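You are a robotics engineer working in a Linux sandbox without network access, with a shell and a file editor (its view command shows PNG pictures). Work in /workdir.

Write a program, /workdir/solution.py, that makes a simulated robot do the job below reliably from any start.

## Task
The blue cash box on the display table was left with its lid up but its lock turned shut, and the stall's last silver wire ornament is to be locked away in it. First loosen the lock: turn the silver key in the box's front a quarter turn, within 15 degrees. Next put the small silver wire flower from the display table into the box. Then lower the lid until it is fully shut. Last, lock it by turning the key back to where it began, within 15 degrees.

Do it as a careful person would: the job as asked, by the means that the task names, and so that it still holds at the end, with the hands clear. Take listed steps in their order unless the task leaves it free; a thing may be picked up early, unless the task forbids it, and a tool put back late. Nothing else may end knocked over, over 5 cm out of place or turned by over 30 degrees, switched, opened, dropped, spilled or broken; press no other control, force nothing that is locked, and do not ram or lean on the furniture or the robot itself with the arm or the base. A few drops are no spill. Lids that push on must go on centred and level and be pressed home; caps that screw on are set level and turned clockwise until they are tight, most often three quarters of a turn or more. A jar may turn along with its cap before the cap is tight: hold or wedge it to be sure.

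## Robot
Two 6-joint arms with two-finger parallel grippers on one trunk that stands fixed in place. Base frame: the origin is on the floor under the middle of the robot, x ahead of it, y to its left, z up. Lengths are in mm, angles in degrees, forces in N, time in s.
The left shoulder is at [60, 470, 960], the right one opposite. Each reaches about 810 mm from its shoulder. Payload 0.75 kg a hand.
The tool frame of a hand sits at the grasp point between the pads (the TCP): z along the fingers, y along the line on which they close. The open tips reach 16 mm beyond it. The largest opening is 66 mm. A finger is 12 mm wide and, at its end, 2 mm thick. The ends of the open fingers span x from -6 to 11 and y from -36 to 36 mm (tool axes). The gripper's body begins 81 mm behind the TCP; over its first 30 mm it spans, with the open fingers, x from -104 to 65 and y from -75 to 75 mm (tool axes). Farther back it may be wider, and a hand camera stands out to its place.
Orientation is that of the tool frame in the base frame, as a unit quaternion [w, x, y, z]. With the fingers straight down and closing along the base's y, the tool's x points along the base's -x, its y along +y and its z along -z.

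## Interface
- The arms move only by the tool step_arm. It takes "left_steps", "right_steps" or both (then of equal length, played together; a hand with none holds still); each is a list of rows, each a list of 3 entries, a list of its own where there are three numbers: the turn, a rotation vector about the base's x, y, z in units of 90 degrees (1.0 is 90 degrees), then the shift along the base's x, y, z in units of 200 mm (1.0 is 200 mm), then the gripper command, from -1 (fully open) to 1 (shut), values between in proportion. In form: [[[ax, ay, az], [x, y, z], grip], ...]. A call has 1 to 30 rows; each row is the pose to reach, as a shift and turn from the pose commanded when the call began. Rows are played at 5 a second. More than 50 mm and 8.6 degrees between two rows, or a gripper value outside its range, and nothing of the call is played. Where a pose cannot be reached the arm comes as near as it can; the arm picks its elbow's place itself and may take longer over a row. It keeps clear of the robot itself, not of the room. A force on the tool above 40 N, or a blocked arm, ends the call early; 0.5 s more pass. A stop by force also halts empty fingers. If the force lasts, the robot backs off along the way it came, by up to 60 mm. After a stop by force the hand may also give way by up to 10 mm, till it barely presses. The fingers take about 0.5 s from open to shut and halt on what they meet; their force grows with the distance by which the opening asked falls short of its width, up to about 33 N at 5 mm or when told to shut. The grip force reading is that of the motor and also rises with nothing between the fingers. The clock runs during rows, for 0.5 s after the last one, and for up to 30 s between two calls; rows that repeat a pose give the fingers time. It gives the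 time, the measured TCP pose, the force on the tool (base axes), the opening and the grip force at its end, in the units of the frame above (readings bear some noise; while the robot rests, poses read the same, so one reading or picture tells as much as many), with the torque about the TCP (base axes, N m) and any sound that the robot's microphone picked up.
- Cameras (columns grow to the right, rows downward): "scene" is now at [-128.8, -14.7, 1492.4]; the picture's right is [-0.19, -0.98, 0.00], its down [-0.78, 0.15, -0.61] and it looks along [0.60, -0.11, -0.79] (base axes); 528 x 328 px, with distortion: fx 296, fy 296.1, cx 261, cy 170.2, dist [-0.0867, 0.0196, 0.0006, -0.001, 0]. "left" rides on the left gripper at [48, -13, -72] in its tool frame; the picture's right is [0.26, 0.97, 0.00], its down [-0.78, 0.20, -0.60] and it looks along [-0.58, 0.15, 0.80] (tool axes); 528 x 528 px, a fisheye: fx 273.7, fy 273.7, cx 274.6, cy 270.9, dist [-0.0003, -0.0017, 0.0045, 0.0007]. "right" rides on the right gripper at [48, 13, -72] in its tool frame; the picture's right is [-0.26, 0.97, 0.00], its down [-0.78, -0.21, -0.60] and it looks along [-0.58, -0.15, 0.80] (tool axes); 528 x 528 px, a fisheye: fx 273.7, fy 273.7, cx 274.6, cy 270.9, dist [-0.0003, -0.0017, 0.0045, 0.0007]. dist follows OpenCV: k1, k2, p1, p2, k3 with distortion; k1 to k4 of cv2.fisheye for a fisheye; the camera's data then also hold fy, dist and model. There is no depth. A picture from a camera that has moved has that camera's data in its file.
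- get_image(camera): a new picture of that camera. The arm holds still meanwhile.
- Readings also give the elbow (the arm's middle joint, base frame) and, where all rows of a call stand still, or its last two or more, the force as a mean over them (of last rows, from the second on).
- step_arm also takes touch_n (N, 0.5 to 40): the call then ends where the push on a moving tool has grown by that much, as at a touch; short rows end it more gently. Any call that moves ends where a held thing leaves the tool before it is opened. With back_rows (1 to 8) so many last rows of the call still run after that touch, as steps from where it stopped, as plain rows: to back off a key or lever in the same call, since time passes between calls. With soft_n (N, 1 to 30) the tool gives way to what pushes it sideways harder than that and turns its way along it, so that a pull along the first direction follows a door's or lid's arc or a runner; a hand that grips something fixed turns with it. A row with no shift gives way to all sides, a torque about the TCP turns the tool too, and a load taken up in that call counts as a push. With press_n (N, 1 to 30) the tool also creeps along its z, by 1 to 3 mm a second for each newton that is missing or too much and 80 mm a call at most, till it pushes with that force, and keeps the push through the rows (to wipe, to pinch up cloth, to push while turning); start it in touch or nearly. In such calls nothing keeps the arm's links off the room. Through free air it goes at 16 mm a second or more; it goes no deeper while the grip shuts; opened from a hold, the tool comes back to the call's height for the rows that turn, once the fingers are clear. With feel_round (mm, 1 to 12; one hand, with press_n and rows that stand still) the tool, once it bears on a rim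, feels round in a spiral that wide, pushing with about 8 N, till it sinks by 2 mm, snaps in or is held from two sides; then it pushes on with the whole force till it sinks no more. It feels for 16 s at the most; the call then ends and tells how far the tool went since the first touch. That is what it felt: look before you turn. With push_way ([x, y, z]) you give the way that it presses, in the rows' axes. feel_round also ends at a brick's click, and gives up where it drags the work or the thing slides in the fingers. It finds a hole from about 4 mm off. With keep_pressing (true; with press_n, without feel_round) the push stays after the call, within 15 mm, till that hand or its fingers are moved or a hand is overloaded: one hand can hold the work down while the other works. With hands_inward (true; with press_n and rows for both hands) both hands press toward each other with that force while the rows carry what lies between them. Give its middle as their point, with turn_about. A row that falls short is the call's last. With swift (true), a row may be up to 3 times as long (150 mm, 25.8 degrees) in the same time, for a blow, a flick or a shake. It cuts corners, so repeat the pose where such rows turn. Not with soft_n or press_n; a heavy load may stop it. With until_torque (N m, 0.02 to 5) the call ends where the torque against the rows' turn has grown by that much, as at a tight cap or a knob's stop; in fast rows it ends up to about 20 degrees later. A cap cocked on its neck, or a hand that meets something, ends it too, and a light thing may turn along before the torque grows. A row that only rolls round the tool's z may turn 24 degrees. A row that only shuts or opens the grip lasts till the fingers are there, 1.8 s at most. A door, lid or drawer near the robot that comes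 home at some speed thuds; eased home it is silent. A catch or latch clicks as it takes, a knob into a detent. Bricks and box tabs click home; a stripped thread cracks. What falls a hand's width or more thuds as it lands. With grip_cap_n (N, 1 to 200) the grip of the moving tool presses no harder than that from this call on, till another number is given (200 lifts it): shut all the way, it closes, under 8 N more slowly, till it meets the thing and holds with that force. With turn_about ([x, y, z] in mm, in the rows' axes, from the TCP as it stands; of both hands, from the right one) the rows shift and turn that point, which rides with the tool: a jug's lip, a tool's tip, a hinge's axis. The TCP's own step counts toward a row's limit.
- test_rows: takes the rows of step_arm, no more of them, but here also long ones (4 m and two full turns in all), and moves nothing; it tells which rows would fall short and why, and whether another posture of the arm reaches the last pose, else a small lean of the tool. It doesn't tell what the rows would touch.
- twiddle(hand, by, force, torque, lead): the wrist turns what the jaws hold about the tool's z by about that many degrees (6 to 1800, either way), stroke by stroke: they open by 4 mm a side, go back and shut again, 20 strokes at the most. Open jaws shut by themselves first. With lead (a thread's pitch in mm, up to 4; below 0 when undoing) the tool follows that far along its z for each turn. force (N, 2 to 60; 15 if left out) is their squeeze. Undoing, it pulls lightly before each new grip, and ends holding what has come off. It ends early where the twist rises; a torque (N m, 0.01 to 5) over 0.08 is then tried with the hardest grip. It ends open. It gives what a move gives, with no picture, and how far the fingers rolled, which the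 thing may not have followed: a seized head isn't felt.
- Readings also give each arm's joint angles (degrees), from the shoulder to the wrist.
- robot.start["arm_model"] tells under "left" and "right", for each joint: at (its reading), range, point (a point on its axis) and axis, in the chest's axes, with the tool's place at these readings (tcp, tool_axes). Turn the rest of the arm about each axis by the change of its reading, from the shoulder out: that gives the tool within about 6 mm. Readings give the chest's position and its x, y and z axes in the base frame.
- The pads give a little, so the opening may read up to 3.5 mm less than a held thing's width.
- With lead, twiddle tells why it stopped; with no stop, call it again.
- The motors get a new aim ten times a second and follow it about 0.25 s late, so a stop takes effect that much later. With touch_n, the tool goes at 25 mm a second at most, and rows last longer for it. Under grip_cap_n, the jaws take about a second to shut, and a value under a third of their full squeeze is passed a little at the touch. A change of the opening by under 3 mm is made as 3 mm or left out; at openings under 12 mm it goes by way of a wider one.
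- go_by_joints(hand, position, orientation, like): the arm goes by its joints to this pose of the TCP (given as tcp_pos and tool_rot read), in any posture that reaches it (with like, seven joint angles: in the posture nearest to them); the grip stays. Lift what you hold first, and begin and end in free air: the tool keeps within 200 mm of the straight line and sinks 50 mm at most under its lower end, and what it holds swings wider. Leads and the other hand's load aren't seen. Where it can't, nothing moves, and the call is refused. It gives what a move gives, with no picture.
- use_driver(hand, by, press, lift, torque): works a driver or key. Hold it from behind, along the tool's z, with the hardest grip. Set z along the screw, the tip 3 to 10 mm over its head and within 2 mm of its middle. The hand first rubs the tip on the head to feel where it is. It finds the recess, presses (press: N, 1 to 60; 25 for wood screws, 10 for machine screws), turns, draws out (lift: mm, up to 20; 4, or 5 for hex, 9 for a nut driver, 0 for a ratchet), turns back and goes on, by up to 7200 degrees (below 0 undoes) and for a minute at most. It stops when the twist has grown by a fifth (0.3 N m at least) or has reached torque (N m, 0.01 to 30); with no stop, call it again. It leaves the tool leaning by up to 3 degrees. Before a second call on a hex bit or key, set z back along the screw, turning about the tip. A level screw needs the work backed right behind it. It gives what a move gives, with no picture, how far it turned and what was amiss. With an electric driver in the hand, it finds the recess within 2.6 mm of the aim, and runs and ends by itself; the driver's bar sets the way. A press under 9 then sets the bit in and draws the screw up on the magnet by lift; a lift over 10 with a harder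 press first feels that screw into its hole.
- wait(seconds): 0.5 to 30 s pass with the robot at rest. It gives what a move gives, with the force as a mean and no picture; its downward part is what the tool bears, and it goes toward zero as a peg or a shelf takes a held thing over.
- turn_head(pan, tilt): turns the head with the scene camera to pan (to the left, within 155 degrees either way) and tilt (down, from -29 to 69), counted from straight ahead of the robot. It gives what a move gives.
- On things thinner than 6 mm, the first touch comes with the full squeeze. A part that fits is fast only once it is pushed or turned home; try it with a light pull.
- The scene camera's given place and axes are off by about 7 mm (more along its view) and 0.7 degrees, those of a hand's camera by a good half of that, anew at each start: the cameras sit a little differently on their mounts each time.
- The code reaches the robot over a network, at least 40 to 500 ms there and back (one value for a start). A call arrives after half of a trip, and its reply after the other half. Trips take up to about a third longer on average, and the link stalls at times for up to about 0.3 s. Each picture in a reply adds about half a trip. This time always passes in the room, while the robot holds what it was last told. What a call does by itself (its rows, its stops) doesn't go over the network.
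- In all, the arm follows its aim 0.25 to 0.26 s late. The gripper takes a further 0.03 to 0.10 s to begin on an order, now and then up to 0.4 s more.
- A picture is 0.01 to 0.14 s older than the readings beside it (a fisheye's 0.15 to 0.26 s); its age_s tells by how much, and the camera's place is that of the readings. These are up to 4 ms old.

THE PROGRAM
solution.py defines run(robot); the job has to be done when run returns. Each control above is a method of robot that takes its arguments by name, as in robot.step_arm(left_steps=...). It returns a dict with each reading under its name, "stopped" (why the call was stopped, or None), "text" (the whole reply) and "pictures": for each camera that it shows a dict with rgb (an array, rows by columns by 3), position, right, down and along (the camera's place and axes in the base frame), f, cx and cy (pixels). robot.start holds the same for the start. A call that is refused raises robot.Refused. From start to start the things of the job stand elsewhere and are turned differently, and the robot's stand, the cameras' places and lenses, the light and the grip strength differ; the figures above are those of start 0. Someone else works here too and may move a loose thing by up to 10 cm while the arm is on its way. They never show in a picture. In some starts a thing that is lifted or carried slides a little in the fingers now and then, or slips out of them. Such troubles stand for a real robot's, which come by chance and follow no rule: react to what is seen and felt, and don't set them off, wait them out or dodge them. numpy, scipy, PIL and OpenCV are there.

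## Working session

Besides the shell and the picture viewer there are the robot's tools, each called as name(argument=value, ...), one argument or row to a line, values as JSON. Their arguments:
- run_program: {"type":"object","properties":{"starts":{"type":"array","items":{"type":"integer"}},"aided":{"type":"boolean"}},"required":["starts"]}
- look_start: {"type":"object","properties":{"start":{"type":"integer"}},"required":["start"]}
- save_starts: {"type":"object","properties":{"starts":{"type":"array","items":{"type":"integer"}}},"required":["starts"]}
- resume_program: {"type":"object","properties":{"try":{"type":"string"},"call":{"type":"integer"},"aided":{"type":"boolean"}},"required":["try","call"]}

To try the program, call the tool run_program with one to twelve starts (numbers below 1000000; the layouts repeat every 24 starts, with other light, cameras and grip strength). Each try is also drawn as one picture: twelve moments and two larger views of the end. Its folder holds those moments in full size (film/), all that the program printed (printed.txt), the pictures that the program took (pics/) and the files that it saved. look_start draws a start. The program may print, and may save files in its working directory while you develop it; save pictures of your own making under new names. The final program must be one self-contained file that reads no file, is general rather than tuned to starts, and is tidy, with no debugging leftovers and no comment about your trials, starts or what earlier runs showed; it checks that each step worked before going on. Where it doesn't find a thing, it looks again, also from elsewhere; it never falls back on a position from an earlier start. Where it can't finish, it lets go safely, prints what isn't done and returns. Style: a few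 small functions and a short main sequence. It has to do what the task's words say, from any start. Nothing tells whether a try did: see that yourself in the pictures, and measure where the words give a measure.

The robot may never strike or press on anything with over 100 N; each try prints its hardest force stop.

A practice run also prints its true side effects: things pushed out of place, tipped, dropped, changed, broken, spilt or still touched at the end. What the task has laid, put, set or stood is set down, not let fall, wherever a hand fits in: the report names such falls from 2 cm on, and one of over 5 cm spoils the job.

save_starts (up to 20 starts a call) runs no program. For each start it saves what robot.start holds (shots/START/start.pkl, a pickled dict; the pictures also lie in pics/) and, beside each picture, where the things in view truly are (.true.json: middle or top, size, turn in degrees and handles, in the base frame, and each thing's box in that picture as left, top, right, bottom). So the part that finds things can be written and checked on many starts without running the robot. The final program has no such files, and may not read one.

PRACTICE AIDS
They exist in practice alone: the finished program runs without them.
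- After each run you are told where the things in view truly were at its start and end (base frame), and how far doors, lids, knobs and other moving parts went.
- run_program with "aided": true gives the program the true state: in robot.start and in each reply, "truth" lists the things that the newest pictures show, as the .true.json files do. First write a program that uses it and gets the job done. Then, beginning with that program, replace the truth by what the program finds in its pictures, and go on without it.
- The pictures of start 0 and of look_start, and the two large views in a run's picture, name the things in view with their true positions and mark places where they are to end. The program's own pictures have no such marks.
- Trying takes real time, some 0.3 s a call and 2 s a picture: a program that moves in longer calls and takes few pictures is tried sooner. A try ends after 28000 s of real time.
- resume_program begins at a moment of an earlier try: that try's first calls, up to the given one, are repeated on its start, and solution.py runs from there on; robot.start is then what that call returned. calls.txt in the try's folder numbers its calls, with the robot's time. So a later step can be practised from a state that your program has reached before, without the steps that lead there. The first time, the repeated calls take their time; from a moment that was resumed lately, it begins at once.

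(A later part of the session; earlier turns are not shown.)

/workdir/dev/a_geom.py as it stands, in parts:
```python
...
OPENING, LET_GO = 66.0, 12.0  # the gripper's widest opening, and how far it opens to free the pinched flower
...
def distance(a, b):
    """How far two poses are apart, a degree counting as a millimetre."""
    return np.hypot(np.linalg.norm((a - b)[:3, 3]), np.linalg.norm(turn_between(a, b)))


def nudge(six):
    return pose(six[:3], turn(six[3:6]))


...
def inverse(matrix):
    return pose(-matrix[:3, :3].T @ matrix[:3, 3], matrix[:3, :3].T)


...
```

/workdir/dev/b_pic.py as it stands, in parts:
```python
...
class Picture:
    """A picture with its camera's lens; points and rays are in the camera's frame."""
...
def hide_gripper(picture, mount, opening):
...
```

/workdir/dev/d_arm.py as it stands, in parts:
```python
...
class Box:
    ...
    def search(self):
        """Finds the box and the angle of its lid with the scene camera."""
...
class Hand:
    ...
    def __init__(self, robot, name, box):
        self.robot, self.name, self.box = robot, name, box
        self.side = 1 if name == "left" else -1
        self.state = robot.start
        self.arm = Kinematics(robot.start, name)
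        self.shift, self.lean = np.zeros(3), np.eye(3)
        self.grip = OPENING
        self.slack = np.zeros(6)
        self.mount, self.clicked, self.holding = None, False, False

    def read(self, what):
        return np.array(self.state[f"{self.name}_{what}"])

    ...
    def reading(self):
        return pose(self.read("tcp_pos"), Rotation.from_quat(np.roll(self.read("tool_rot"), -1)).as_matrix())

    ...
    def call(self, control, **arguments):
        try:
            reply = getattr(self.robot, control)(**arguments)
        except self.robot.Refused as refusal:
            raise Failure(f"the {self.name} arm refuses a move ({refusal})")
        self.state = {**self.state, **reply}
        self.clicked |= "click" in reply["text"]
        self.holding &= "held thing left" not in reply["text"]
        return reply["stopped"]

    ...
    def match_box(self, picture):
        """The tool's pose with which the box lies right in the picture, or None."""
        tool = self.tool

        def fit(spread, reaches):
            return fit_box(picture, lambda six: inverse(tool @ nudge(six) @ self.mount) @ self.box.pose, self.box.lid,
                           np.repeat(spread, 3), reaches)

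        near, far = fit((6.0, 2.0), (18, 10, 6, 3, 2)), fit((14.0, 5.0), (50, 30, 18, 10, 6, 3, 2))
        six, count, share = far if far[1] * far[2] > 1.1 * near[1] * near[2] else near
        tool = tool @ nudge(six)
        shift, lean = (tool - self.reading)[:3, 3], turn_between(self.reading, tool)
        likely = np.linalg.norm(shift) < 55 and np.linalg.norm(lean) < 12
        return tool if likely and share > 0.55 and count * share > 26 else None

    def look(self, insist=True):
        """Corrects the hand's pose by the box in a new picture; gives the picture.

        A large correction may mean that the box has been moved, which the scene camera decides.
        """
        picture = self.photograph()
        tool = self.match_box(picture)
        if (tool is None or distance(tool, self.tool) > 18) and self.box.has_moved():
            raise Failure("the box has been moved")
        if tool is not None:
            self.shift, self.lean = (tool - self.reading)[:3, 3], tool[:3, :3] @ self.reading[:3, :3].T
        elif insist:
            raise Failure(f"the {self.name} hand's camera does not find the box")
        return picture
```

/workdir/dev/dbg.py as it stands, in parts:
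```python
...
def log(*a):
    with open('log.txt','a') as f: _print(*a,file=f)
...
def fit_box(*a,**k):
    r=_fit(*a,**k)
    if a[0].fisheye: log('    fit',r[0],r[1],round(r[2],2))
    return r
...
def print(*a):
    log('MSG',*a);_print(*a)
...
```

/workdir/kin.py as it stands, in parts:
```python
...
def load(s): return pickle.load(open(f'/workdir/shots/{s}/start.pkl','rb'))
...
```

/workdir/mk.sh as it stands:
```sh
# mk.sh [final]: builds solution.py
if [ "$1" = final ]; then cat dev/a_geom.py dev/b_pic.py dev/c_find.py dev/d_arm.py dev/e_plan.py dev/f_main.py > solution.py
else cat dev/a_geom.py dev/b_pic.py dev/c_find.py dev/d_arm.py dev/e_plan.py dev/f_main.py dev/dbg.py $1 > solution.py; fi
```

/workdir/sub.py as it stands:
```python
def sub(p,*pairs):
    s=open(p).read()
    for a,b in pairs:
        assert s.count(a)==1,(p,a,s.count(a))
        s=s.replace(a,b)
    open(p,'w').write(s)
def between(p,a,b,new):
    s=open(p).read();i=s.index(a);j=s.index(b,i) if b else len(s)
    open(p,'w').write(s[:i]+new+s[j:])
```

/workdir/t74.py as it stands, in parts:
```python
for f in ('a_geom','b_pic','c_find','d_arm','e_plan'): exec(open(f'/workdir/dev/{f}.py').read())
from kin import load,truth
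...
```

View /workdir/view/a.png

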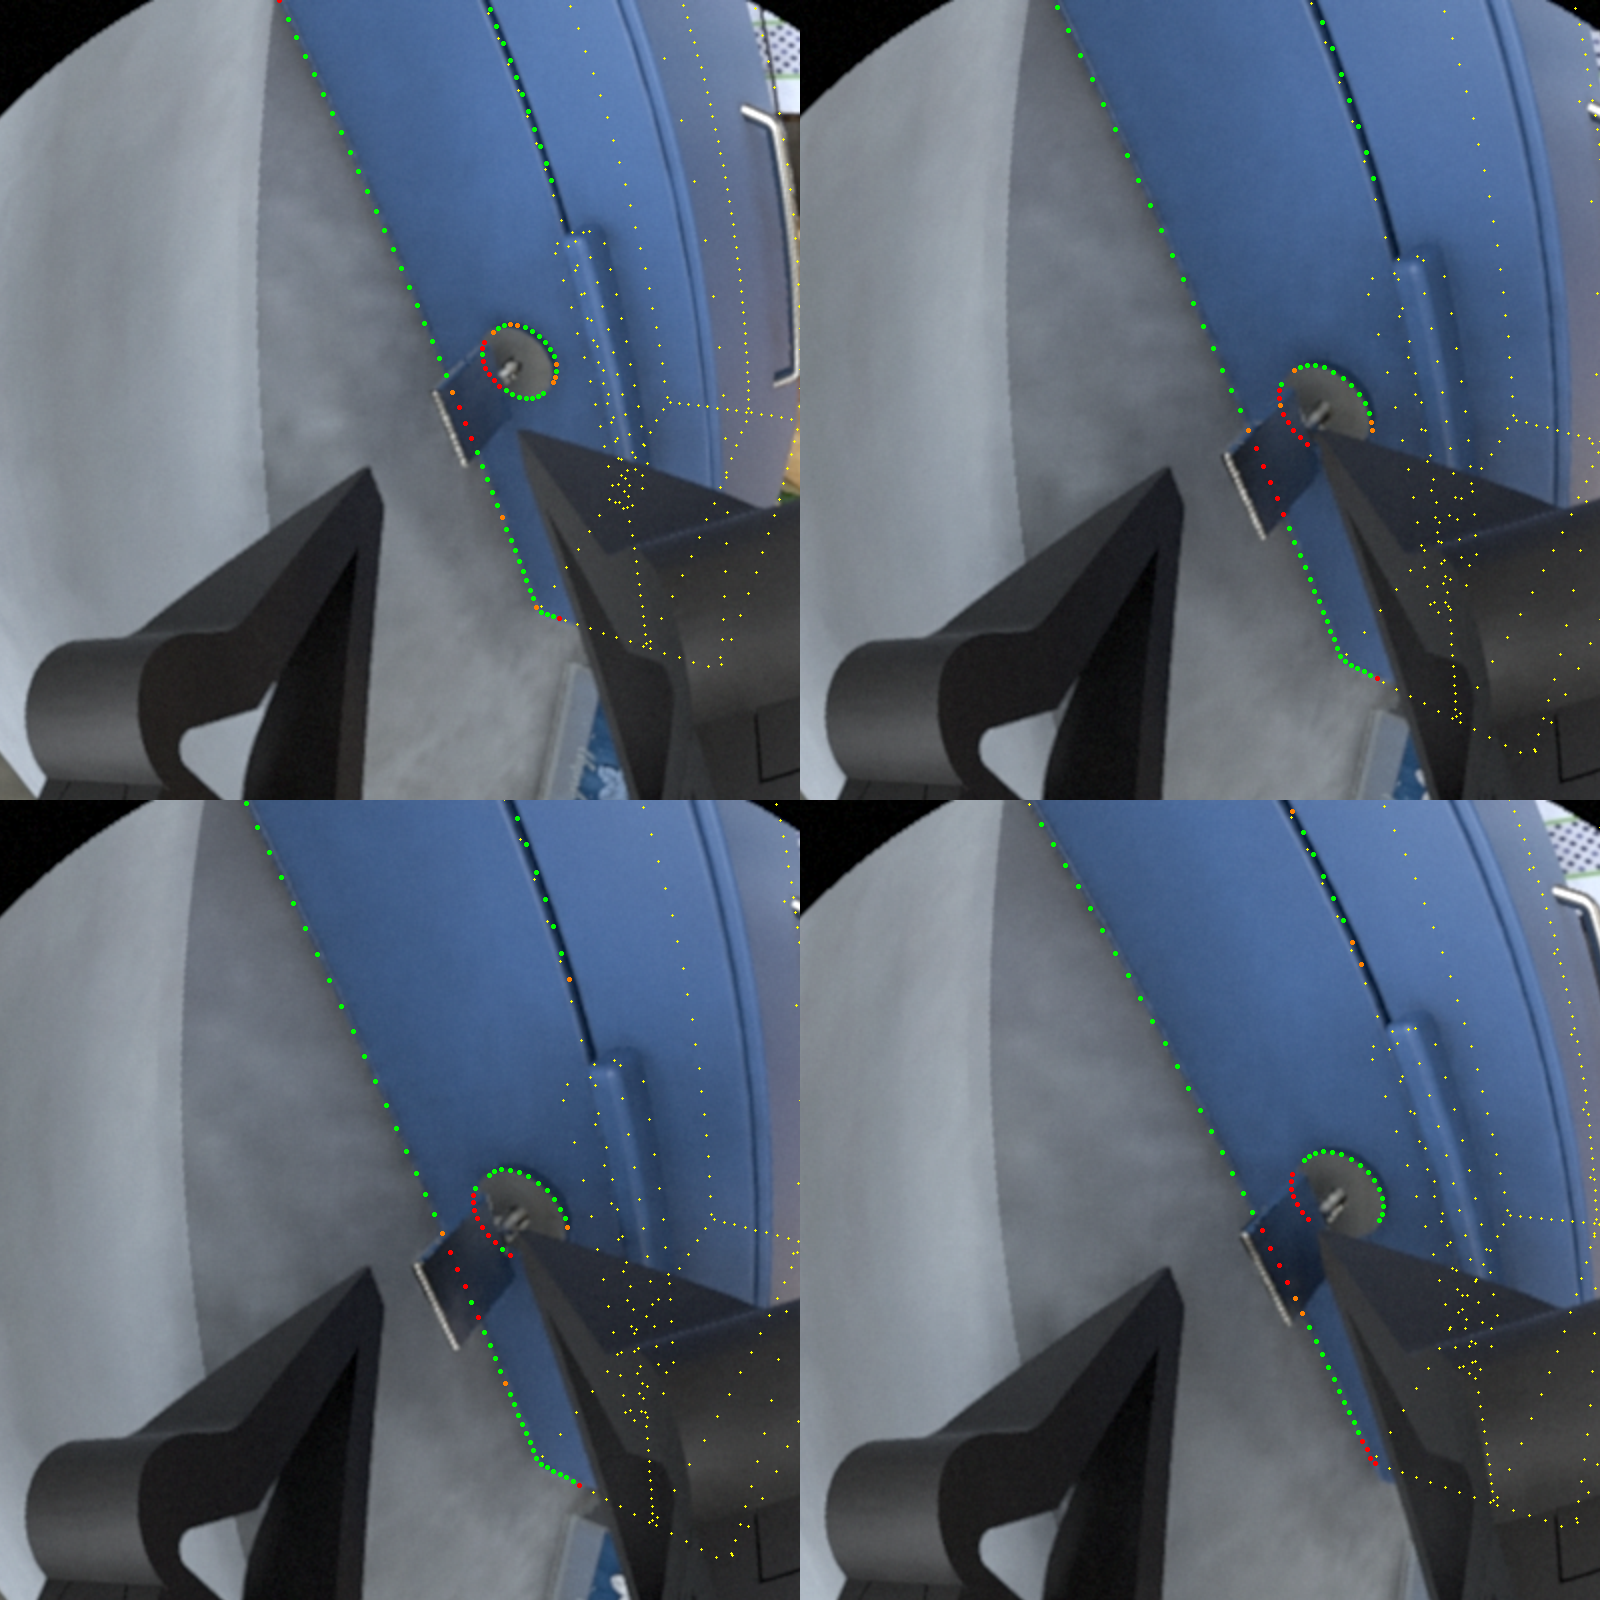

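```bash
cd /workdir && cat > t75.py <<'E'
import glob,re,numpy as np,collections
np.set_printoptions(precision=1,suppress=True,linewidth=200)
S=collections.defaultdict(list)
for f in sorted(glob.glob('runs/0*/log.txt')):
    if f[5:8]<'018': continue
    L=open(f).read().split('\n');i=0;hand=None;k=-1;goal=0
    fits=[];seam=False
    for l in L:
        if 'plan_key' in l: hand=re.search(r"'(\w+)'",l);hand=hand.group(1) if hand else None;k=-1;fits=[]
        if 'locate' in l: hand=None;lid=l.split(']')[1].split()[1]
        if hand and 'photo' in l: k+=1;fits=[];ph=l.split()[1]
        m=re.search(r'fit \[(.*)\] (\d+) ([\d.]+)',l)
        if hand and m:
            fits.append((np.array(m.group(1).split(),float),int(m.group(2))*float(m.group(3))))
            if len(fits)==2 and k<4:
                use=fits[1] if fits[1][1]>1.1*fits[0][1] else fits[0]
                S[hand,lid[:1],k].append((*use[0],use is fits[1],f[5:-8],ph))
for k in sorted(S):
    A=np.array([r[:7] for r in S[k]],float);t=np.linalg.norm(A[:,:3],axis=1);r=np.linalg.norm(A[:,3:6],axis=1)
    print(k,len(A),'t',np.percentile(t,[50,90,100]),'r',np.percentile(r,[50,90,100]),'far',A[:,6].mean().round(2),[(S[k][i][7:],round(r[i],1)) for i in np.argsort(-r)[:3]] if k[2]>1 else '')
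E
python t75.py
```

```text
Traceback (most recent call last):
  File "/workdir/t75.py", line 10, in <module>
    if 'locate' in l: hand=None;lid=l.split(']')[1].split()[1]
                                    ~~~~~~~~~~~~^^^
IndexError: list index out of range
```

```bash
cd /workdir && sed -i "s/if 'locate' in l:/if l.startswith('  locate'):/" t75.py && python t75.py
```

```text
Traceback (most recent call last):
  File "/workdir/t75.py", line 10, in <module>
    if l.startswith('  locate'): hand=None;lid=l.split(']')[1].split()[1]
                                               ~~~~~~~~~~~~^^^
IndexError: list index out of range
```

```bash
cd /workdir && grep -h "^  locate" runs/018*/log.txt | head -2; sed -i "s/f\[5:8\]<'018'/f[5:8]<'019'/" t75.py && python t75.py
```

```text
  locate True (array([577.1, 143.8, 740. ]), np.float64(19.8)) 105.0
  locate True (array([570.7, 141.4, 740. ]), np.float64(19.8)) 105.0
('left', '0', 0) 19 t [16.7 23.9 28.8] r [4.4 6.8 7.8] far 0.05 
('left', '0', 1) 19 t [2.4 5.7 8.5] r [0.6 1.2 4.5] far 0.0 
('left', '0', 2) 19 t [1.5 3.9 6.2] r [0.5 1.5 3.5] far 0.05 [(('020_start122', '81'), np.float64(3.5)), (('020_start114', '37'), np.float64(1.5)), (('020_start122', '77'), np.float64(1.5))]
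('left', '0', 3) 19 t [1.6 3.1 4.5] r [0.5 2.1 3.4] far 0.0 [(('023_start250', '32'), np.float64(3.4)), (('020_start114', '38'), np.float64(2.5)), (('020_start114', '42'), np.float64(2.0))]
('left', '1', 0) 52 t [18.  27.8 33.6] r [4.1 6.4 7.6] far 0.19 
('left', '1', 1) 52 t [ 3.2 29.7 90.1] r [ 0.9  3.1 12.3] far 0.12 
('left', '1', 2) 46 t [ 1.2 40.1 99.7] r [ 0.3  4.5 11.6] far 0.13 [(('020_start110', '7'), np.float64(11.6)), (('022_start128', '3'), np.float64(10.8)), (('021_start54', '3'), np.float64(10.4))]
('left', '1', 3) 40 t [1.4 4.  9.5] r [0.4 1.4 1.9] far 0.0 [(('023_start250', '6'), np.float64(1.9)), (('021_start60', '29'), np.float64(1.8)), (('023_start249', '7'), np.float64(1.7))]
('left', 'n', 0) 25 t [15.2 21.  26.8] r [3.5 6.4 6.6] far 0.12 
('left', 'n', 1) 18 t [2.1 4.2 5.7] r [0.5 1.2 1.3] far 0.0 
('left', 'n', 2) 18 t [ 1.7 45.3 80.3] r [0.3 5.5 8.7] far 0.17 [(('019_start124', '3'), np.float64(8.7)), (('019_start53', '3'), np.float64(6.3)), (('019_start114', '3'), np.float64(5.1))]
('left', 'n', 3) 15 t [ 0.9  2.3 66.5] r [0.4 0.9 9.5] far 0.07 [(('019_start121', '4'), np.float64(9.5)), (('019_start129', '24'), np.float64(1.1)), (('019_start57', '24'), np.float64(0.6))]
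('right', '0', 0) 8 t [13.8 32.8 33.3] r [2.  5.1 5.2] far 0.38 
('right', '0', 1) 8 t [5.7 7.1 7.3] r [1.  2.3 2.3] far 0.0 
('right', '0', 2) 8 t [2.3 3.8 4. ] r [0.4 2.9 6.2] far 0.0 [(('023_start251', '35'), np.float64(6.2)), (('022_start123', '29'), np.float64(1.4)), (('022_start128', '38'), np.float64(0.5))]
('right', '0', 3) 8 t [ 1.9  9.8 10.2] r [0.5 6.5 6.6] far 0.0 [(('023_start251', '26'), np.float64(6.6)), (('023_start251', '31'), np.float64(6.5)), (('023_start251', '36'), np.float64(2.3))]
('right', '1', 0) 28 t [10.7 24.7 31.8] r [1.3 3.  5.9] far 0.0 
('right', '1', 1) 28 t [ 1.7  5.9 79.6] r [0.5 1.  6.5] far 0.04 
('right', '1', 2) 23 t [ 1.2  6.1 10.2] r [0.3 2.5 3. ] far 0.0 [(('021_start60', '13'), np.float64(3.0)), (('020_start110', '10'), np.float64(2.9)), (('021_start60', '18'), np.float64(2.9))]
('right', '1', 3) 23 t [ 1.4  5.9 13.2] r [0.3 2.  4.3] far 0.04 [(('021_start116', '14'), np.float64(4.3)), (('021_start54', '17'), np.float64(2.5)), (('020_start110', '11'), np.float64(2.1))]
('right', 'n', 0) 2 t [18.5 24.7 26.3] r [2.7 3.4 3.5] far 0.5 
('right', 'n', 1) 1 t [5.1 5.1 5.1] r [2.1 2.1 2.1] far 0.0 
('right', 'n', 2) 1 t [1.2 1.2 1.2] r [0.3 0.3 0.3] far 0.0 [(('019_start123', '23'), np.float64(0.3))]
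('right', 'n', 3) 1 t [1.2 1.2 1.2] r [0.4 0.4 0.4] far 0.0 [(('019_start123', '24'), np.float64(0.4))]
```

```bash
cd /workdir && cat > t76.py <<'E'
for f in ('a_geom','b_pic','c_find','d_arm','e_plan','tl'): exec(open(f'/workdir/dev/{f}.py').read())
np.set_printoptions(precision=1,suppress=True,linewidth=200)
for r in sorted(glob.glob('runs/02[0-3]*')):
    H=[(int(f.split('/')[-1][1:].split('_')[0]),f) for f in glob.glob(r+'/h*.pkl')];H.sort()
    prev=None
    for n,f in H:
        h=pickle.load(open(f,'rb'))
        if prev is not None and prev['cam']==h['cam'] and h['mount'] is not None and abs(h['opening']-30)<1:
            d=distance(prev['reading'],h['reading'])
            if d<60 and abs(prev['opening']-30)<1:
                p=Picture(h['pic']);hide_gripper(p,h['mount'],h['opening'])
                tc=lambda six:inverse(h['tool']@nudge(six)@h['mount'])@h['box']
                a=fit_box(p,tc,h['lid'],np.repeat((6.,2.),3),(18,10,6,3,2))
                if np.linalg.norm(a[0][3:])>1.6:
                    b=fit_box(p,tc,h['lid'],np.repeat((3.,.6),3),(18,10,6,3,2))
                    c=fit_box(p,tc,h['lid'],np.repeat((14.,5),3),(50,30,18,10,6,3,2))
                    print(r[5:],n,h['cam'][0],int(h['lid']),round(d),a[0],a[1],round(a[2],2),'|',b[0],b[1],round(b[2],2),'| far/near',round(c[1]*c[2]/(b[1]*b[2]+1e-9),2),round(np.linalg.norm(c[0][:3])),flush=True)
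        prev=h
E
time python t76.py
```

```text
020_start110 7 l 105 40 [-7.7 -3.7 -2.1  2.4 -1.2  1.1] 14 0.09 | [-8.7 -3.3  1.9  0.8 -0.9  0.2] 13 0.08 | far/near 48.66 100
020_start110 10 r 105 42 [ 3.1 -2.8 -9.3 -2.8 -0.2 -0.8] 84 0.66 | [ 0.  -0.7  0.1 -0.1  0.2  0.1] 93 0.77 | far/near 0.77 12
020_start110 11 r 105 40 [ 2.3  2.3 -3.7 -1.8 -0.5 -0.9] 80 0.66 | [ 0.2  2.4  1.6 -0.2 -0.2 -0.2] 81 0.68 | far/near 0.82 6
020_start114 38 l 0 22 [ 1.1  1.7  0.7  1.8 -1.4 -1. ] 50 0.62 | [ 1.3  0.5 -0.2  0.7 -0.9 -0.7] 54 0.67 | far/near 0.9 2
020_start114 42 l 0 27 [ 0.7  0.1  1.5  1.5 -1.1 -0.6] 55 0.7 | [ 0.8 -0.6  1.1  0.7 -0.8 -0.4] 56 0.71 | far/near 1.0 2
020_start122 81 l 0 38 [ 2.1  3.6  2.2  2.6 -1.9 -1.4] 64 0.74 | [-1.1  0.8  0.6  0.6  0.1 -0.1] 71 0.84 | far/near 0.78 6
021_start110 4 l 105 31 [ 1.6 -0.1 -3.5  1.5 -0.2  0.6] 83 0.74 | [-0.2 -0.3  1.8 -0.   0.  -0.1] 88 0.81 | far/near 0.85 5
021_start116 14 r 105 29 [  4.4  -0.9 -12.4  -3.9  -1.1  -1.5] 88 0.79 | [ 0.2  0.4 -0.1 -0.1 -0.3 -0.3] 81 0.76 | far/near 1.19 14
021_start54 3 l 105 40 [ -3.9 -18.2  -8.2  -0.4  -4.7   9.9] 44 0.35 | [-11.7 -13.2  12.8   1.    1.    3.2] 20 0.16 | far/near 12.7 93
021_start60 13 r 105 42 [ 0.9 -0.4 -6.5 -2.9 -0.5 -0.5] 92 0.72 | [-1.3  1.4 -0.7 -1.3 -0.  -0.2] 91 0.73 | far/near 0.97 9
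021_start60 18 r 105 47 [ 0.7 -0.4 -6.9 -2.9 -0.1 -0.2] 88 0.7 | [-1.8  1.7  3.4  0.1  0.2  0.6] 102 0.87 | far/near 0.68 11
021_start60 29 l 105 33 [ 3.6 -1.9 -8.6  1.4  0.1  1.1] 61 0.6 | [-1.1 -0.6  2.6 -0.1  0.4  0. ] 66 0.67 | far/near 0.81 9
021_start60 33 l 105 43 [-0.3  0.7 -7.7  1.9 -0.   0.5] 94 0.75 | [-1.9 -0.3  0.5 -0.  -0.4 -0.1] 94 0.69 | far/near 0.92 7
022_start128 3 l 105 42 [-5.8  0.2 17.8  2.3  2.8  6.1] 26 0.15 | [-4.3 -8.   9.5  0.9 -0.1  0.8] 10 0.06 | far/near 166.05 77
023_start241 3 l 105 44 [ 1.4  0.9 16.7  1.7  1.7  4.3] 27 0.18 | [ 0.7 -6.2 17.5  0.6  1.8  2. ] 26 0.18 | far/near 23.47 40
023_start245 3 l 105 51 [-2.8 -3.1 -3.9 -1.8  0.   2.9] 30 0.2 | [-3.5 -1.8 -1.7 -0.8  0.9  1.1] 30 0.2 | far/near 15.85 40
023_start249 3 l 105 43 [-0.8 -6.  23.6 -1.4  0.9  6.8] 32 0.2 | [ 1.  -2.5 15.6  1.6 -1.3  0.8] 7 0.05 | far/near 244.79 62
023_start249 7 l 105 33 [ 1.9  0.  -3.   1.6 -0.2  0.6] 90 0.69 | [ 0.1 -0.   2.5 -0.2 -0.2 -0.3] 94 0.72 | far/near 0.87 2
023_start250 6 l 105 29 [ 2.   1.4 -5.   1.7 -0.3  0.7] 90 0.68 | [ 0.5  0.7 -1.3  0.4 -0.1  0.2] 88 0.68 | far/near 1.11 7
023_start250 32 l 0 30 [ 0.9  2.3 -0.5  2.8 -1.6 -1.2] 55 0.71 | [ 1.2  0.8 -1.6  1.2 -0.9 -0.7] 58 0.74 | far/near 0.93 3
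023_start251 26 r 0 26 [-2.8  3.8  9.   6.1 -2.4 -0.9] 54 0.75 | [ 0.1 -0.4  2.3  0.3 -0.2  0.1] 54 0.72 | far/near 1.12 11
023_start251 27 r 0 44 [ 6.3  0.  -4.5 -1.6 -1.1  0.3] 66 0.77 | [ 5.   1.3 -2.5 -0.7 -0.7  0.3] 63 0.74 | far/near 1.05 4
023_start251 31 r 0 32 [-2.3  4.7  8.1  5.7 -2.8 -1.4] 55 0.75 | [ 1.2  0.4  1.2 -0.4 -0.4 -0.2] 52 0.69 | far/near 1.08 11
023_start251 35 r 0 45 [ 2.4  2.3  2.3  2.6 -5.5 -1.4] 54 0.68 | [-0.9 -2.6  0.6 -0.7 -0.7 -0.2] 52 0.64 | far/near 1.19 5
023_start251 36 r 0 28 [-3.8 -2.5  1.3  2.1  0.9  0.5] 48 0.71 | [-2.7 -3.4 -0.9  0.8  0.5  0.6] 51 0.73 | far/near 0.9 5
real	0m18.399s
user	0m17.744s
sys	0m0.388s
```

```bash
cd /workdir && rm -rf dev_v4 && cp -r dev dev_v4 && python - <<'E'
from sub import *
sub('dev/d_arm.py',
('''        self.shift, self.lean = np.zeros(3), np.eye(3)
        self.grip = OPENING
''','''        self.shift, self.lean = np.zeros(3), np.eye(3)
        self.blind_way = np.inf  # how far it has gone since it last saw the box
        self.grip = OPENING
'''),
('''        self.state = {**self.state, **reply}
''','''        before = self.reading
        self.state = {**self.state, **reply}
        self.blind_way += distance(before, self.reading)
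'''),
('''        """The tool's pose with which the box lies right in the picture, or None."""
        tool = self.tool
''','''        """The tool's pose with which the box lies right in the picture, or None."""
        tool, doubt = self.tool, np.interp(self.blind_way, [50, 150], [0.3, 1])
'''),
('''        near, far = fit((6.0, 2.0), (18, 10, 6, 3, 2)), fit((14.0, 5.0), (50, 30, 18, 10, 6, 3, 2))
        six, count, share = far if far[1] * far[2] > 1.1 * near[1] * near[2] else near
''','''        near = fit((2 + 4 * doubt, 2 * doubt), (18, 10, 6, 3, 2))
        far = fit((14.0, 5.0), (50, 30, 18, 10, 6, 3, 2))
        six, count, share = far if far[1] * far[2] > (1 + 0.1 / doubt) * near[1] * near[2] else near
'''),
('''            self.shift, self.lean = (tool - self.reading)[:3, 3], tool[:3, :3] @ self.reading[:3, :3].T
''','''            self.shift, self.lean = (tool - self.reading)[:3, 3], tool[:3, :3] @ self.reading[:3, :3].T
            self.blind_way = 0.0
'''))
E
sh mk.sh && python -c "import solution" && cat lg.sh
```

```text
# lg.sh RUN: brief log;  lf.sh full
grep -v "step_arm\|go_by\|  fit\|seam" runs/$1/log.txt | sed 's/np\.\(float64\|int64\)//g; s/array//g; s/\.0\b//g' | cut -c1-170
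```

run_program(
  starts=[252,253,254,255,256,257,258,259,260,261,262,263],
  aided=true,
)

```text
start 252: the program ran to its end; ended at 154 s after 103 calls; force stops 0; side effects: none; picture: runs/024_start252/film.png
truly, at the start (base frame, mm): cash box key middle [518.0, 63.0, 774.0], turned to 0.0 degrees (shut 0.0, open 90.0); wire flower middle [527.0, -147.0, 762.0], turned 132.0 degrees; cash box middle [593.0, 111.0, 768.0], turned -56.0 degrees; cash box lid middle [700.0, 182.0, 874.0], turned to 105.0 degrees (shut 0.0, open 105.0); potted pink roses middle [538.0, -250.0, 814.0], turned -90.0 degrees
truly, at the end (base frame, mm): cash box key middle [519.0, 57.0, 774.0], turned to 0.0 degrees (shut 0.0, open 90.0); cash box middle [593.0, 107.0, 768.0], turned -55.0 degrees; cash box lid middle [590.0, 105.0, 816.0], turned to -0.0 degrees (shut 0.0, open 105.0); potted pink roses middle [538.0, -250.0, 814.0], turned -90.0 degrees; black loop flower middle [564.0, -513.0, 836.0], turned -89.0 degrees; contact card bundle middle [562.0, -389.0, 773.0], turned -104.0 degrees; picture sign middle [614.0, -402.0, 826.0], turned -104.0 degrees; potted scarlet roses middle [585.0, 409.0, 813.0], turned -90.0 degrees; business card stand middle [562.0, -389.0, 760.0], turned -104.0 degrees
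truly, parts that move: cash box key turns from 0 (shut) to 90 (open) degrees: 0 at the start, 0 to 90 on the way, 0 at the end; cash box lid turns from 0 (shut) to 105 (open) degrees: 105 at the start, -0 to 105 on the way, -0 at the end; card spinner carousel turns from 0 (shut) to 360 (open) degrees: 0 at the start, 0 to 0 on the way, 0 at the end

start 253: the program ran to its end; ended at 174 s after 130 calls; force stops 0; side effects: none; picture: runs/024_start253/film.png
truly, at the start (base frame, mm): cash box key middle [502.0, 117.0, 774.0], turned to 0.0 degrees (shut 0.0, open 90.0); wire flower middle [557.0, -111.0, 762.0], turned 89.0 degrees; cash box middle [586.0, 145.0, 768.0], turned -70.0 degrees; cash box lid middle [707.0, 189.0, 874.0], turned to 105.0 degrees (shut 0.0, open 105.0); potted pink roses middle [538.0, -200.0, 814.0], turned -90.0 degrees
truly, at the end (base frame, mm): cash box key middle [502.0, 116.0, 774.0], turned to 0.0 degrees (shut 0.0, open 90.0); cash box middle [586.0, 145.0, 768.0], turned -70.0 degrees; cash box lid middle [583.0, 144.0, 816.0], turned to -0.0 degrees (shut 0.0, open 105.0); black loop flower middle [564.0, -463.0, 836.0], turned -89.0 degrees; potted pink roses middle [538.0, -200.0, 814.0], turned -90.0 degrees; contact card bundle middle [562.0, -339.0, 773.0], turned -104.0 degrees; picture sign middle [614.0, -352.0, 826.0], turned -104.0 degrees; business card stand middle [562.0, -339.0, 760.0], turned -104.0 degrees; potted scarlet roses middle [585.0, 459.0, 813.0], turned -90.0 degrees
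truly, parts that move: cash box key turns from 0 (shut) to 90 (open) degrees: 0 at the start, 0 to 90 on the way, 0 at the end; cash box lid turns from 0 (shut) to 105 (open) degrees: 105 at the start, -0 to 105 on the way, -0 at the end; card spinner carousel turns from 0 (shut) to 360 (open) degrees: 0 at the start, 0 to 0 on the way, 0 at the end
Putting the flower in: the flower is not in the box yet

start 254: the program ran to its end; ended at 182 s after 106 calls; force stops 0; side effects: none; picture: runs/024_start254/film.png
truly, at the start (base frame, mm): wire flower middle [564.0, -121.0, 762.0], turned 132.0 degrees; cash box middle [586.0, 95.0, 768.0], turned -70.0 degrees; cash box lid middle [707.0, 139.0, 874.0], turned to 105.0 degrees (shut 0.0, open 105.0); potted pink roses middle [538.0, -250.0, 814.0], turned -90.0 degrees
truly, at the end (base frame, mm): cash box key middle [501.0, 63.0, 774.0], turned to 0.0 degrees (shut 0.0, open 90.0); cash box middle [585.0, 93.0, 768.0], turned -69.0 degrees; cash box lid middle [582.0, 92.0, 816.0], turned to -0.0 degrees (shut 0.0, open 105.0); potted pink roses middle [538.0, -250.0, 814.0], turned -90.0 degrees; black loop flower middle [564.0, -513.0, 836.0], turned -89.0 degrees; contact card bundle middle [562.0, -389.0, 773.0], turned -104.0 degrees; picture sign middle [614.0, -402.0, 826.0], turned -104.0 degrees; potted scarlet roses middle [585.0, 409.0, 813.0], turned -90.0 degrees; business card stand middle [562.0, -389.0, 760.0], turned -104.0 degrees
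truly, parts that move: cash box lid turns from 0 (shut) to 105 (open) degrees: 105 at the start, -0 to 105 on the way, -0 at the end; cash box key turns from 0 (shut) to 90 (open) degrees: 0 at the start, 0 to 90 on the way, 0 at the end; card spinner carousel turns from 0 (shut) to 360 (open) degrees: 0 at the start, 0 to 0 on the way, 0 at the end

start 255: the program ran to its end; ended at 191 s after 146 calls; force stops 0; side effects: none; picture: runs/024_start255/film.png
truly, at the start (base frame, mm): cash box key middle [502.0, 67.0, 774.0], turned to 0.0 degrees (shut 0.0, open 90.0); wire flower middle [542.0, -121.0, 762.0], turned 11.0 degrees; cash box middle [586.0, 95.0, 768.0], turned -70.0 degrees; cash box lid middle [707.0, 139.0, 874.0], turned to 105.0 degrees (shut 0.0, open 105.0); potted pink roses middle [538.0, -250.0, 814.0], turned -90.0 degrees
truly, at the end (base frame, mm): cash box key middle [508.0, 67.0, 774.0], turned to 0.6 degrees (shut 0.0, open 90.0); cash box middle [592.0, 96.0, 768.0], turned -69.0 degrees; cash box lid middle [589.0, 95.0, 816.0], turned to -0.0 degrees (shut 0.0, open 105.0); potted pink roses middle [538.0, -250.0, 814.0], turned -90.0 degrees; black loop flower middle [564.0, -513.0, 836.0], turned -89.0 degrees; contact card bundle middle [562.0, -389.0, 773.0], turned -104.0 degrees; picture sign middle [614.0, -402.0, 826.0], turned -104.0 degrees; potted scarlet roses middle [585.0, 409.0, 813.0], turned -90.0 degrees; business card stand middle [562.0, -389.0, 760.0], turned -104.0 degrees
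truly, parts that move: cash box key turns from 0 (shut) to 90 (open) degrees: 0 at the start, 0 to 90 on the way, 0.6 at the end; cash box lid turns from 0 (shut) to 105 (open) degrees: 105 at the start, -0 to 105 on the way, -0 at the end; card spinner carousel turns from 0 (shut) to 360 (open) degrees: 0 at the start, 0 to 0 on the way, 0 at the end
Putting the flower in: the flower is not where it was
Locking the box: the key has not turned all the way

start 256: the program ran to its end; ended at 169 s after 119 calls; force stops 0; side effects: none; picture: runs/024_start256/film.png
truly, at the start (base frame, mm): cash box key middle [481.0, 131.0, 774.0], turned to 0.0 degrees (shut 0.0, open 90.0); wire flower middle [530.0, -74.0, 762.0], turned -66.0 degrees; cash box middle [568.0, 147.0, 768.0], turned -78.0 degrees; cash box lid middle [694.0, 174.0, 874.0], turned to 105.0 degrees (shut 0.0, open 105.0); potted pink roses middle [538.0, -250.0, 814.0], turned -90.0 degrees
truly, at the end (base frame, mm): cash box key middle [484.0, 128.0, 774.0], turned to 0.0 degrees (shut 0.0, open 90.0); cash box middle [571.0, 146.0, 768.0], turned -77.0 degrees; cash box lid middle [567.0, 145.0, 816.0], turned to -0.0 degrees (shut 0.0, open 105.0); potted pink roses middle [538.0, -250.0, 814.0], turned -90.0 degrees; black loop flower middle [564.0, -513.0, 836.0], turned -89.0 degrees; contact card bundle middle [562.0, -389.0, 773.0], turned -104.0 degrees; picture sign middle [614.0, -402.0, 826.0], turned -104.0 degrees; business card stand middle [562.0, -389.0, 760.0], turned -104.0 degrees; potted scarlet roses middle [585.0, 409.0, 813.0], turned -90.0 degrees
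truly, parts that move: cash box key turns from 0 (shut) to 90 (open) degrees: 0 at the start, 0 to 90 on the way, 0 at the end; cash box lid turns from 0 (shut) to 105 (open) degrees: 105 at the start, -0 to 105 on the way, -0 at the end; card spinner carousel turns from 0 (shut) to 360 (open) degrees: 0 at the start, 0 to 0 on the way, 0 at the end
Putting the flower in: the flower is not where it was

start 257: the program ran to its end; ended at 140 s after 105 calls; force stops 0; side effects: none; picture: runs/024_start257/film.png
truly, at the start (base frame, mm): cash box key middle [502.0, 67.0, 774.0], turned to 0.0 degrees (shut 0.0, open 90.0); wire flower middle [528.0, -153.0, 762.0], turned 118.0 degrees; cash box middle [586.0, 95.0, 768.0], turned -70.0 degrees; cash box lid middle [707.0, 139.0, 874.0], turned to 105.0 degrees (shut 0.0, open 105.0); potted pink roses middle [538.0, -250.0, 814.0], turned -90.0 degrees
truly, at the end (base frame, mm): cash box key middle [502.0, 67.0, 774.0], turned to 0.0 degrees (shut 0.0, open 90.0); cash box middle [586.0, 95.0, 768.0], turned -70.0 degrees; cash box lid middle [583.0, 94.0, 816.0], turned to -0.0 degrees (shut 0.0, open 105.0); potted pink roses middle [538.0, -250.0, 814.0], turned -90.0 degrees; black loop flower middle [563.0, -513.0, 836.0], turned -89.0 degrees; contact card bundle middle [561.0, -389.0, 773.0], turned -104.0 degrees; picture sign middle [614.0, -402.0, 826.0], turned -104.0 degrees; potted scarlet roses middle [585.0, 409.0, 813.0], turned -90.0 degrees; business card stand middle [561.0, -389.0, 760.0], turned -104.0 degrees
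truly, parts that move: cash box key turns from 0 (shut) to 90 (open) degrees: 0 at the start, 0 to 90 on the way, 0 at the end; cash box lid turns from 0 (shut) to 105 (open) degrees: 105 at the start, -0 to 105 on the way, -0 at the end; card spinner carousel turns from 0 (shut) to 360 (open) degrees: 0 at the start, 0 to 0 on the way, 0 at the end

start 258: the program ran to its end; ended at 173 s after 113 calls; force stops 0; side effects: none; picture: runs/024_start258/film.png
truly, at the start (base frame, mm): cash box key middle [502.0, 67.0, 774.0], turned to 0.0 degrees (shut 0.0, open 90.0); wire flower middle [597.0, -115.0, 762.0], turned 16.0 degrees; cash box middle [586.0, 95.0, 768.0], turned -70.0 degrees; cash box lid middle [707.0, 139.0, 874.0], turned to 105.0 degrees (shut 0.0, open 105.0); potted scarlet roses middle [585.0, 409.0, 813.0], turned -90.0 degrees; potted pink roses middle [538.0, -250.0, 814.0], turned -90.0 degrees; green flower card middle [775.0, 289.0, 1019.0], turned -90.0 degrees; pink flower card middle [799.0, 231.0, 1107.0], turned -90.0 degrees
truly, at the end (base frame, mm): cash box key middle [541.0, 20.0, 774.0], turned to 1.0 degrees (shut 0.0, open 90.0); cash box middle [621.0, 60.0, 768.0], turned -62.0 degrees; cash box lid middle [617.0, 58.0, 816.0], turned to -0.0 degrees (shut 0.0, open 105.0); potted pink roses middle [538.0, -251.0, 814.0], turned -90.0 degrees; black loop flower middle [563.0, -513.0, 836.0], turned -89.0 degrees; contact card bundle middle [561.0, -389.0, 773.0], turned -104.0 degrees; picture sign middle [614.0, -402.0, 826.0], turned -104.0 degrees; business card stand middle [561.0, -389.0, 760.0], turned -104.0 degrees; potted scarlet roses middle [585.0, 409.0, 813.0], turned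 -90.0 degrees
truly, parts that move: cash box key turns from 0 (shut) to 90 (open) degrees: 0 at the start, 0 to 90 on the way, 1 at the end; cash box lid turns from 0 (shut) to 105 (open) degrees: 105 at the start, -0 to 105 on the way, -0 at the end; card spinner carousel turns from 0 (shut) to 360 (open) degrees: 0 at the start, 0 to 0 on the way, 0 at the end
Unlocking the box: the box has been moved

start 259: the program ran to its end; ended at 187 s after 131 calls; force stops 0; side effects: none; picture: runs/024_start259/film.png
truly, at the start (base frame, mm): cash box key middle [500.0, 120.0, 774.0], turned to 0.0 degrees (shut 0.0, open 90.0); wire flower middle [569.0, -99.0, 762.0], turned 92.0 degrees; cash box middle [582.0, 155.0, 768.0], turned -66.0 degrees; cash box lid middle [699.0, 208.0, 874.0], turned to 105.0 degrees (shut 0.0, open 105.0); potted pink roses middle [538.0, -200.0, 814.0], turned -90.0 degrees; potted scarlet roses middle [585.0, 459.0, 813.0], turned -90.0 degrees; green flower card middle [775.0, 339.0, 1019.0], turned -90.0 degrees; pink flower card middle [799.0, 281.0, 1107.0], turned -90.0 degrees; purple flower card middle [775.0, 339.0, 1220.0], turned -90.0 degrees
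truly, at the end (base frame, mm): cash box key middle [501.0, 116.0, 774.0], turned to 0.0 degrees (shut 0.0, open 90.0); cash box middle [582.0, 153.0, 768.0], turned -64.0 degrees; cash box lid middle [578.0, 151.0, 816.0], turned to -0.0 degrees (shut 0.0, open 105.0); black loop flower middle [563.0, -463.0, 836.0], turned -89.0 degrees; potted pink roses middle [538.0, -200.0, 814.0], turned -90.0 degrees; contact card bundle middle [561.0, -339.0, 773.0], turned -104.0 degrees; picture sign middle [614.0, -352.0, 826.0], turned -104.0 degrees; business card stand middle [561.0, -339.0, 760.0], turned -104.0 degrees; potted scarlet roses middle [585.0, 459.0, 813.0], turned -90.0 degrees; small clear bottle middle [584.0, -488.0, 789.0], turned -90.0 degrees
truly, parts that move: cash box key turns from 0 (shut) to 90 (open) degrees: 0 at the start, 0 to 90 on the way, 0 at the end; cash box lid turns from 0 (shut) to 105 (open) degrees: 105 at the start, -0 to 105 on the way, -0 at the end; card spinner carousel turns from 0 (shut) to 360 (open) degrees: 0 at the start, 0 to 0 on the way, 0 at the end
Putting the flower in: the flower is not in the box yet

start 260: the program ran to its end; ended at 144 s after 103 calls; force stops 0; side effects: none; picture: runs/024_start260/film.png
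truly, at the start (base frame, mm): cash box key middle [508.0, 86.0, 774.0], turned to 0.0 degrees (shut 0.0, open 90.0); wire flower middle [539.0, -134.0, 762.0], turned 61.0 degrees; cash box middle [586.0, 128.0, 768.0], turned -60.0 degrees; cash box lid middle [698.0, 192.0, 874.0], turned to 105.0 degrees (shut 0.0, open 105.0); potted scarlet roses middle [585.0, 409.0, 813.0], turned -90.0 degrees; potted pink roses middle [538.0, -250.0, 814.0], turned -90.0 degrees; green flower card middle [775.0, 289.0, 1019.0], turned -90.0 degrees
truly, at the end (base frame, mm): cash box key middle [508.0, 83.0, 774.0], turned to 0.0 degrees (shut 0.0, open 90.0); cash box middle [586.0, 127.0, 768.0], turned -60.0 degrees; cash box lid middle [583.0, 125.0, 816.0], turned to -0.0 degrees (shut 0.0, open 105.0); potted pink roses middle [538.0, -250.0, 814.0], turned -90.0 degrees; black loop flower middle [563.0, -513.0, 836.0], turned -89.0 degrees; contact card bundle middle [561.0, -389.0, 773.0], turned -104.0 degrees; picture sign middle [614.0, -402.0, 826.0], turned -104.0 degrees; potted scarlet roses middle [585.0, 409.0, 813.0], turned -90.0 degrees; business card stand middle [561.0, -389.0, 760.0], turned -104.0 degrees
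truly, parts that move: cash box key turns from 0 (shut) to 90 (open) degrees: 0 at the start, 0 to 90 on the way, 0 at the end; cash box lid turns from 0 (shut) to 105 (open) degrees: 105 at the start, -0 to 105 on the way, -0 at the end; card spinner carousel turns from 0 (shut) to 360 (open) degrees: 0 at the start, 0 to 0 on the way, 0 at the end

start 261: the program ran to its end; ended at 176 s after 109 calls; force stops 0; side effects: none; picture: runs/024_start261/film.png
truly, at the start (base frame, mm): cash box key middle [487.0, 90.0, 774.0], turned to 0.0 degrees (shut 0.0, open 90.0); wire flower middle [552.0, -86.0, 762.0], turned -30.0 degrees; cash box middle [574.0, 109.0, 768.0], turned -76.0 degrees; cash box lid middle [699.0, 140.0, 874.0], turned to 105.0 degrees (shut 0.0, open 105.0); potted pink roses middle [538.0, -200.0, 814.0], turned -90.0 degrees; green flower card middle [775.0, 339.0, 1019.0], turned -90.0 degrees; potted scarlet roses middle [585.0, 459.0, 813.0], turned -90.0 degrees
truly, at the end (base frame, mm): cash box key middle [489.0, 86.0, 774.0], turned to 0.0 degrees (shut 0.0, open 90.0); cash box middle [576.0, 107.0, 768.0], turned -75.0 degrees; cash box lid middle [572.0, 107.0, 816.0], turned to -0.0 degrees (shut 0.0, open 105.0); black loop flower middle [563.0, -463.0, 836.0], turned -89.0 degrees; potted pink roses middle [538.0, -200.0, 814.0], turned -90.0 degrees; contact card bundle middle [561.0, -339.0, 773.0], turned -104.0 degrees; picture sign middle [614.0, -352.0, 826.0], turned -104.0 degrees; business card stand middle [561.0, -339.0, 760.0], turned -104.0 degrees; potted scarlet roses middle [585.0, 459.0, 813.0], turned -90.0 degrees; small clear bottle middle [584.0, -488.0, 789.0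], turned -90.0 degrees
truly, parts that move: cash box key turns from 0 (shut) to 90 (open) degrees: 0 at the start, 0 to 90 on the way, 0 at the end; cash box lid turns from 0 (shut) to 105 (open) degrees: 105 at the start, -0 to 105 on the way, -0 at the end; card spinner carousel turns from 0 (shut) to 360 (open) degrees: 0 at the start, 0 to 0 on the way, 0 at the end

start 262: the program ran to its end; ended at 216 s after 140 calls; force stops 0; side effects: none; picture: runs/024_start262/film.png
truly, at the start (base frame, mm): cash box key middle [502.0, 117.0, 774.0], turned to 0.0 degrees (shut 0.0, open 90.0); wire flower middle [591.0, -64.0, 762.0], turned -64.0 degrees; cash box middle [586.0, 145.0, 768.0], turned -70.0 degrees; cash box lid middle [707.0, 189.0, 874.0], turned to 105.0 degrees (shut 0.0, open 105.0); potted pink roses middle [538.0, -200.0, 814.0], turned -90.0 degrees
truly, at the end (base frame, mm): cash box key middle [562.0, 95.0, 774.0], turned to 0.0 degrees (shut 0.0, open 90.0); cash box middle [639.0, 140.0, 768.0], turned -59.0 degrees; cash box lid middle [636.0, 138.0, 816.0], turned to -0.0 degrees (shut 0.0, open 105.0); black loop flower middle [563.0, -463.0, 836.0], turned -89.0 degrees; potted pink roses middle [538.0, -200.0, 814.0], turned -90.0 degrees; contact card bundle middle [561.0, -339.0, 773.0], turned -104.0 degrees; picture sign middle [614.0, -352.0, 826.0], turned -104.0 degrees; business card stand middle [561.0, -339.0, 760.0], turned -104.0 degrees; potted scarlet roses middle [585.0, 459.0, 813.0], turned -90.0 degrees
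truly, parts that move: cash box key turns from 0 (shut) to 90 (open) degrees: 0 at the start, 0 to 90 on the way, 0 at the end; cash box lid turns from 0 (shut) to 105 (open) degrees: 105 at the start, -0 to 105 on the way, -0 at the end; card spinner carousel turns from 0 (shut) to 360 (open) degrees: 0 at the start, 0 to 0 on the way, 0 at the end
Unlocking the box: the box has been moved
Putting the flower in: the flower is not in the box yet

start 263: the program ran to its end; ended at 157 s after 104 calls; force stops 0; side effects: none; picture: runs/024_start263/film.png
truly, at the start (base frame, mm): cash box key middle [566.0, 51.0, 774.0], turned to 0.0 degrees (shut 0.0, open 90.0); wire flower middle [609.0, -102.0, 762.0], turned -111.0 degrees; cash box middle [641.0, 98.0, 768.0], turned -57.0 degrees; cash box lid middle [749.0, 168.0, 874.0], turned to 105.0 degrees (shut 0.0, open 105.0)
truly, at the end (base frame, mm): cash box key middle [576.0, 39.0, 774.0], turned to 0.4 degrees (shut 0.0, open 90.0); cash box middle [648.0, 91.0, 768.0], turned -53.0 degrees; cash box lid middle [645.0, 89.0, 816.0], turned to -0.0 degrees (shut 0.0, open 105.0); potted pink roses middle [588.0, -250.0, 814.0], turned -90.0 degrees; black loop flower middle [614.0, -513.0, 836.0], turned -89.0 degrees; contact card bundle middle [612.0, -389.0, 773.0], turned -104.0 degrees; picture sign middle [664.0, -402.0, 826.0], turned -104.0 degrees
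truly, parts that move: cash box key turns from 0 (shut) to 90 (open) degrees: 0 at the start, 0 to 89.7 on the way, 0.4 at the end; cash box lid turns from 0 (shut) to 105 (open) degrees: 105 at the start, -0 to 105 on the way, -0 at the end; card spinner carousel turns from 0 (shut) to 360 (open) degrees: 0 at the start, 0 to 0 on the way, 0 at the end
```

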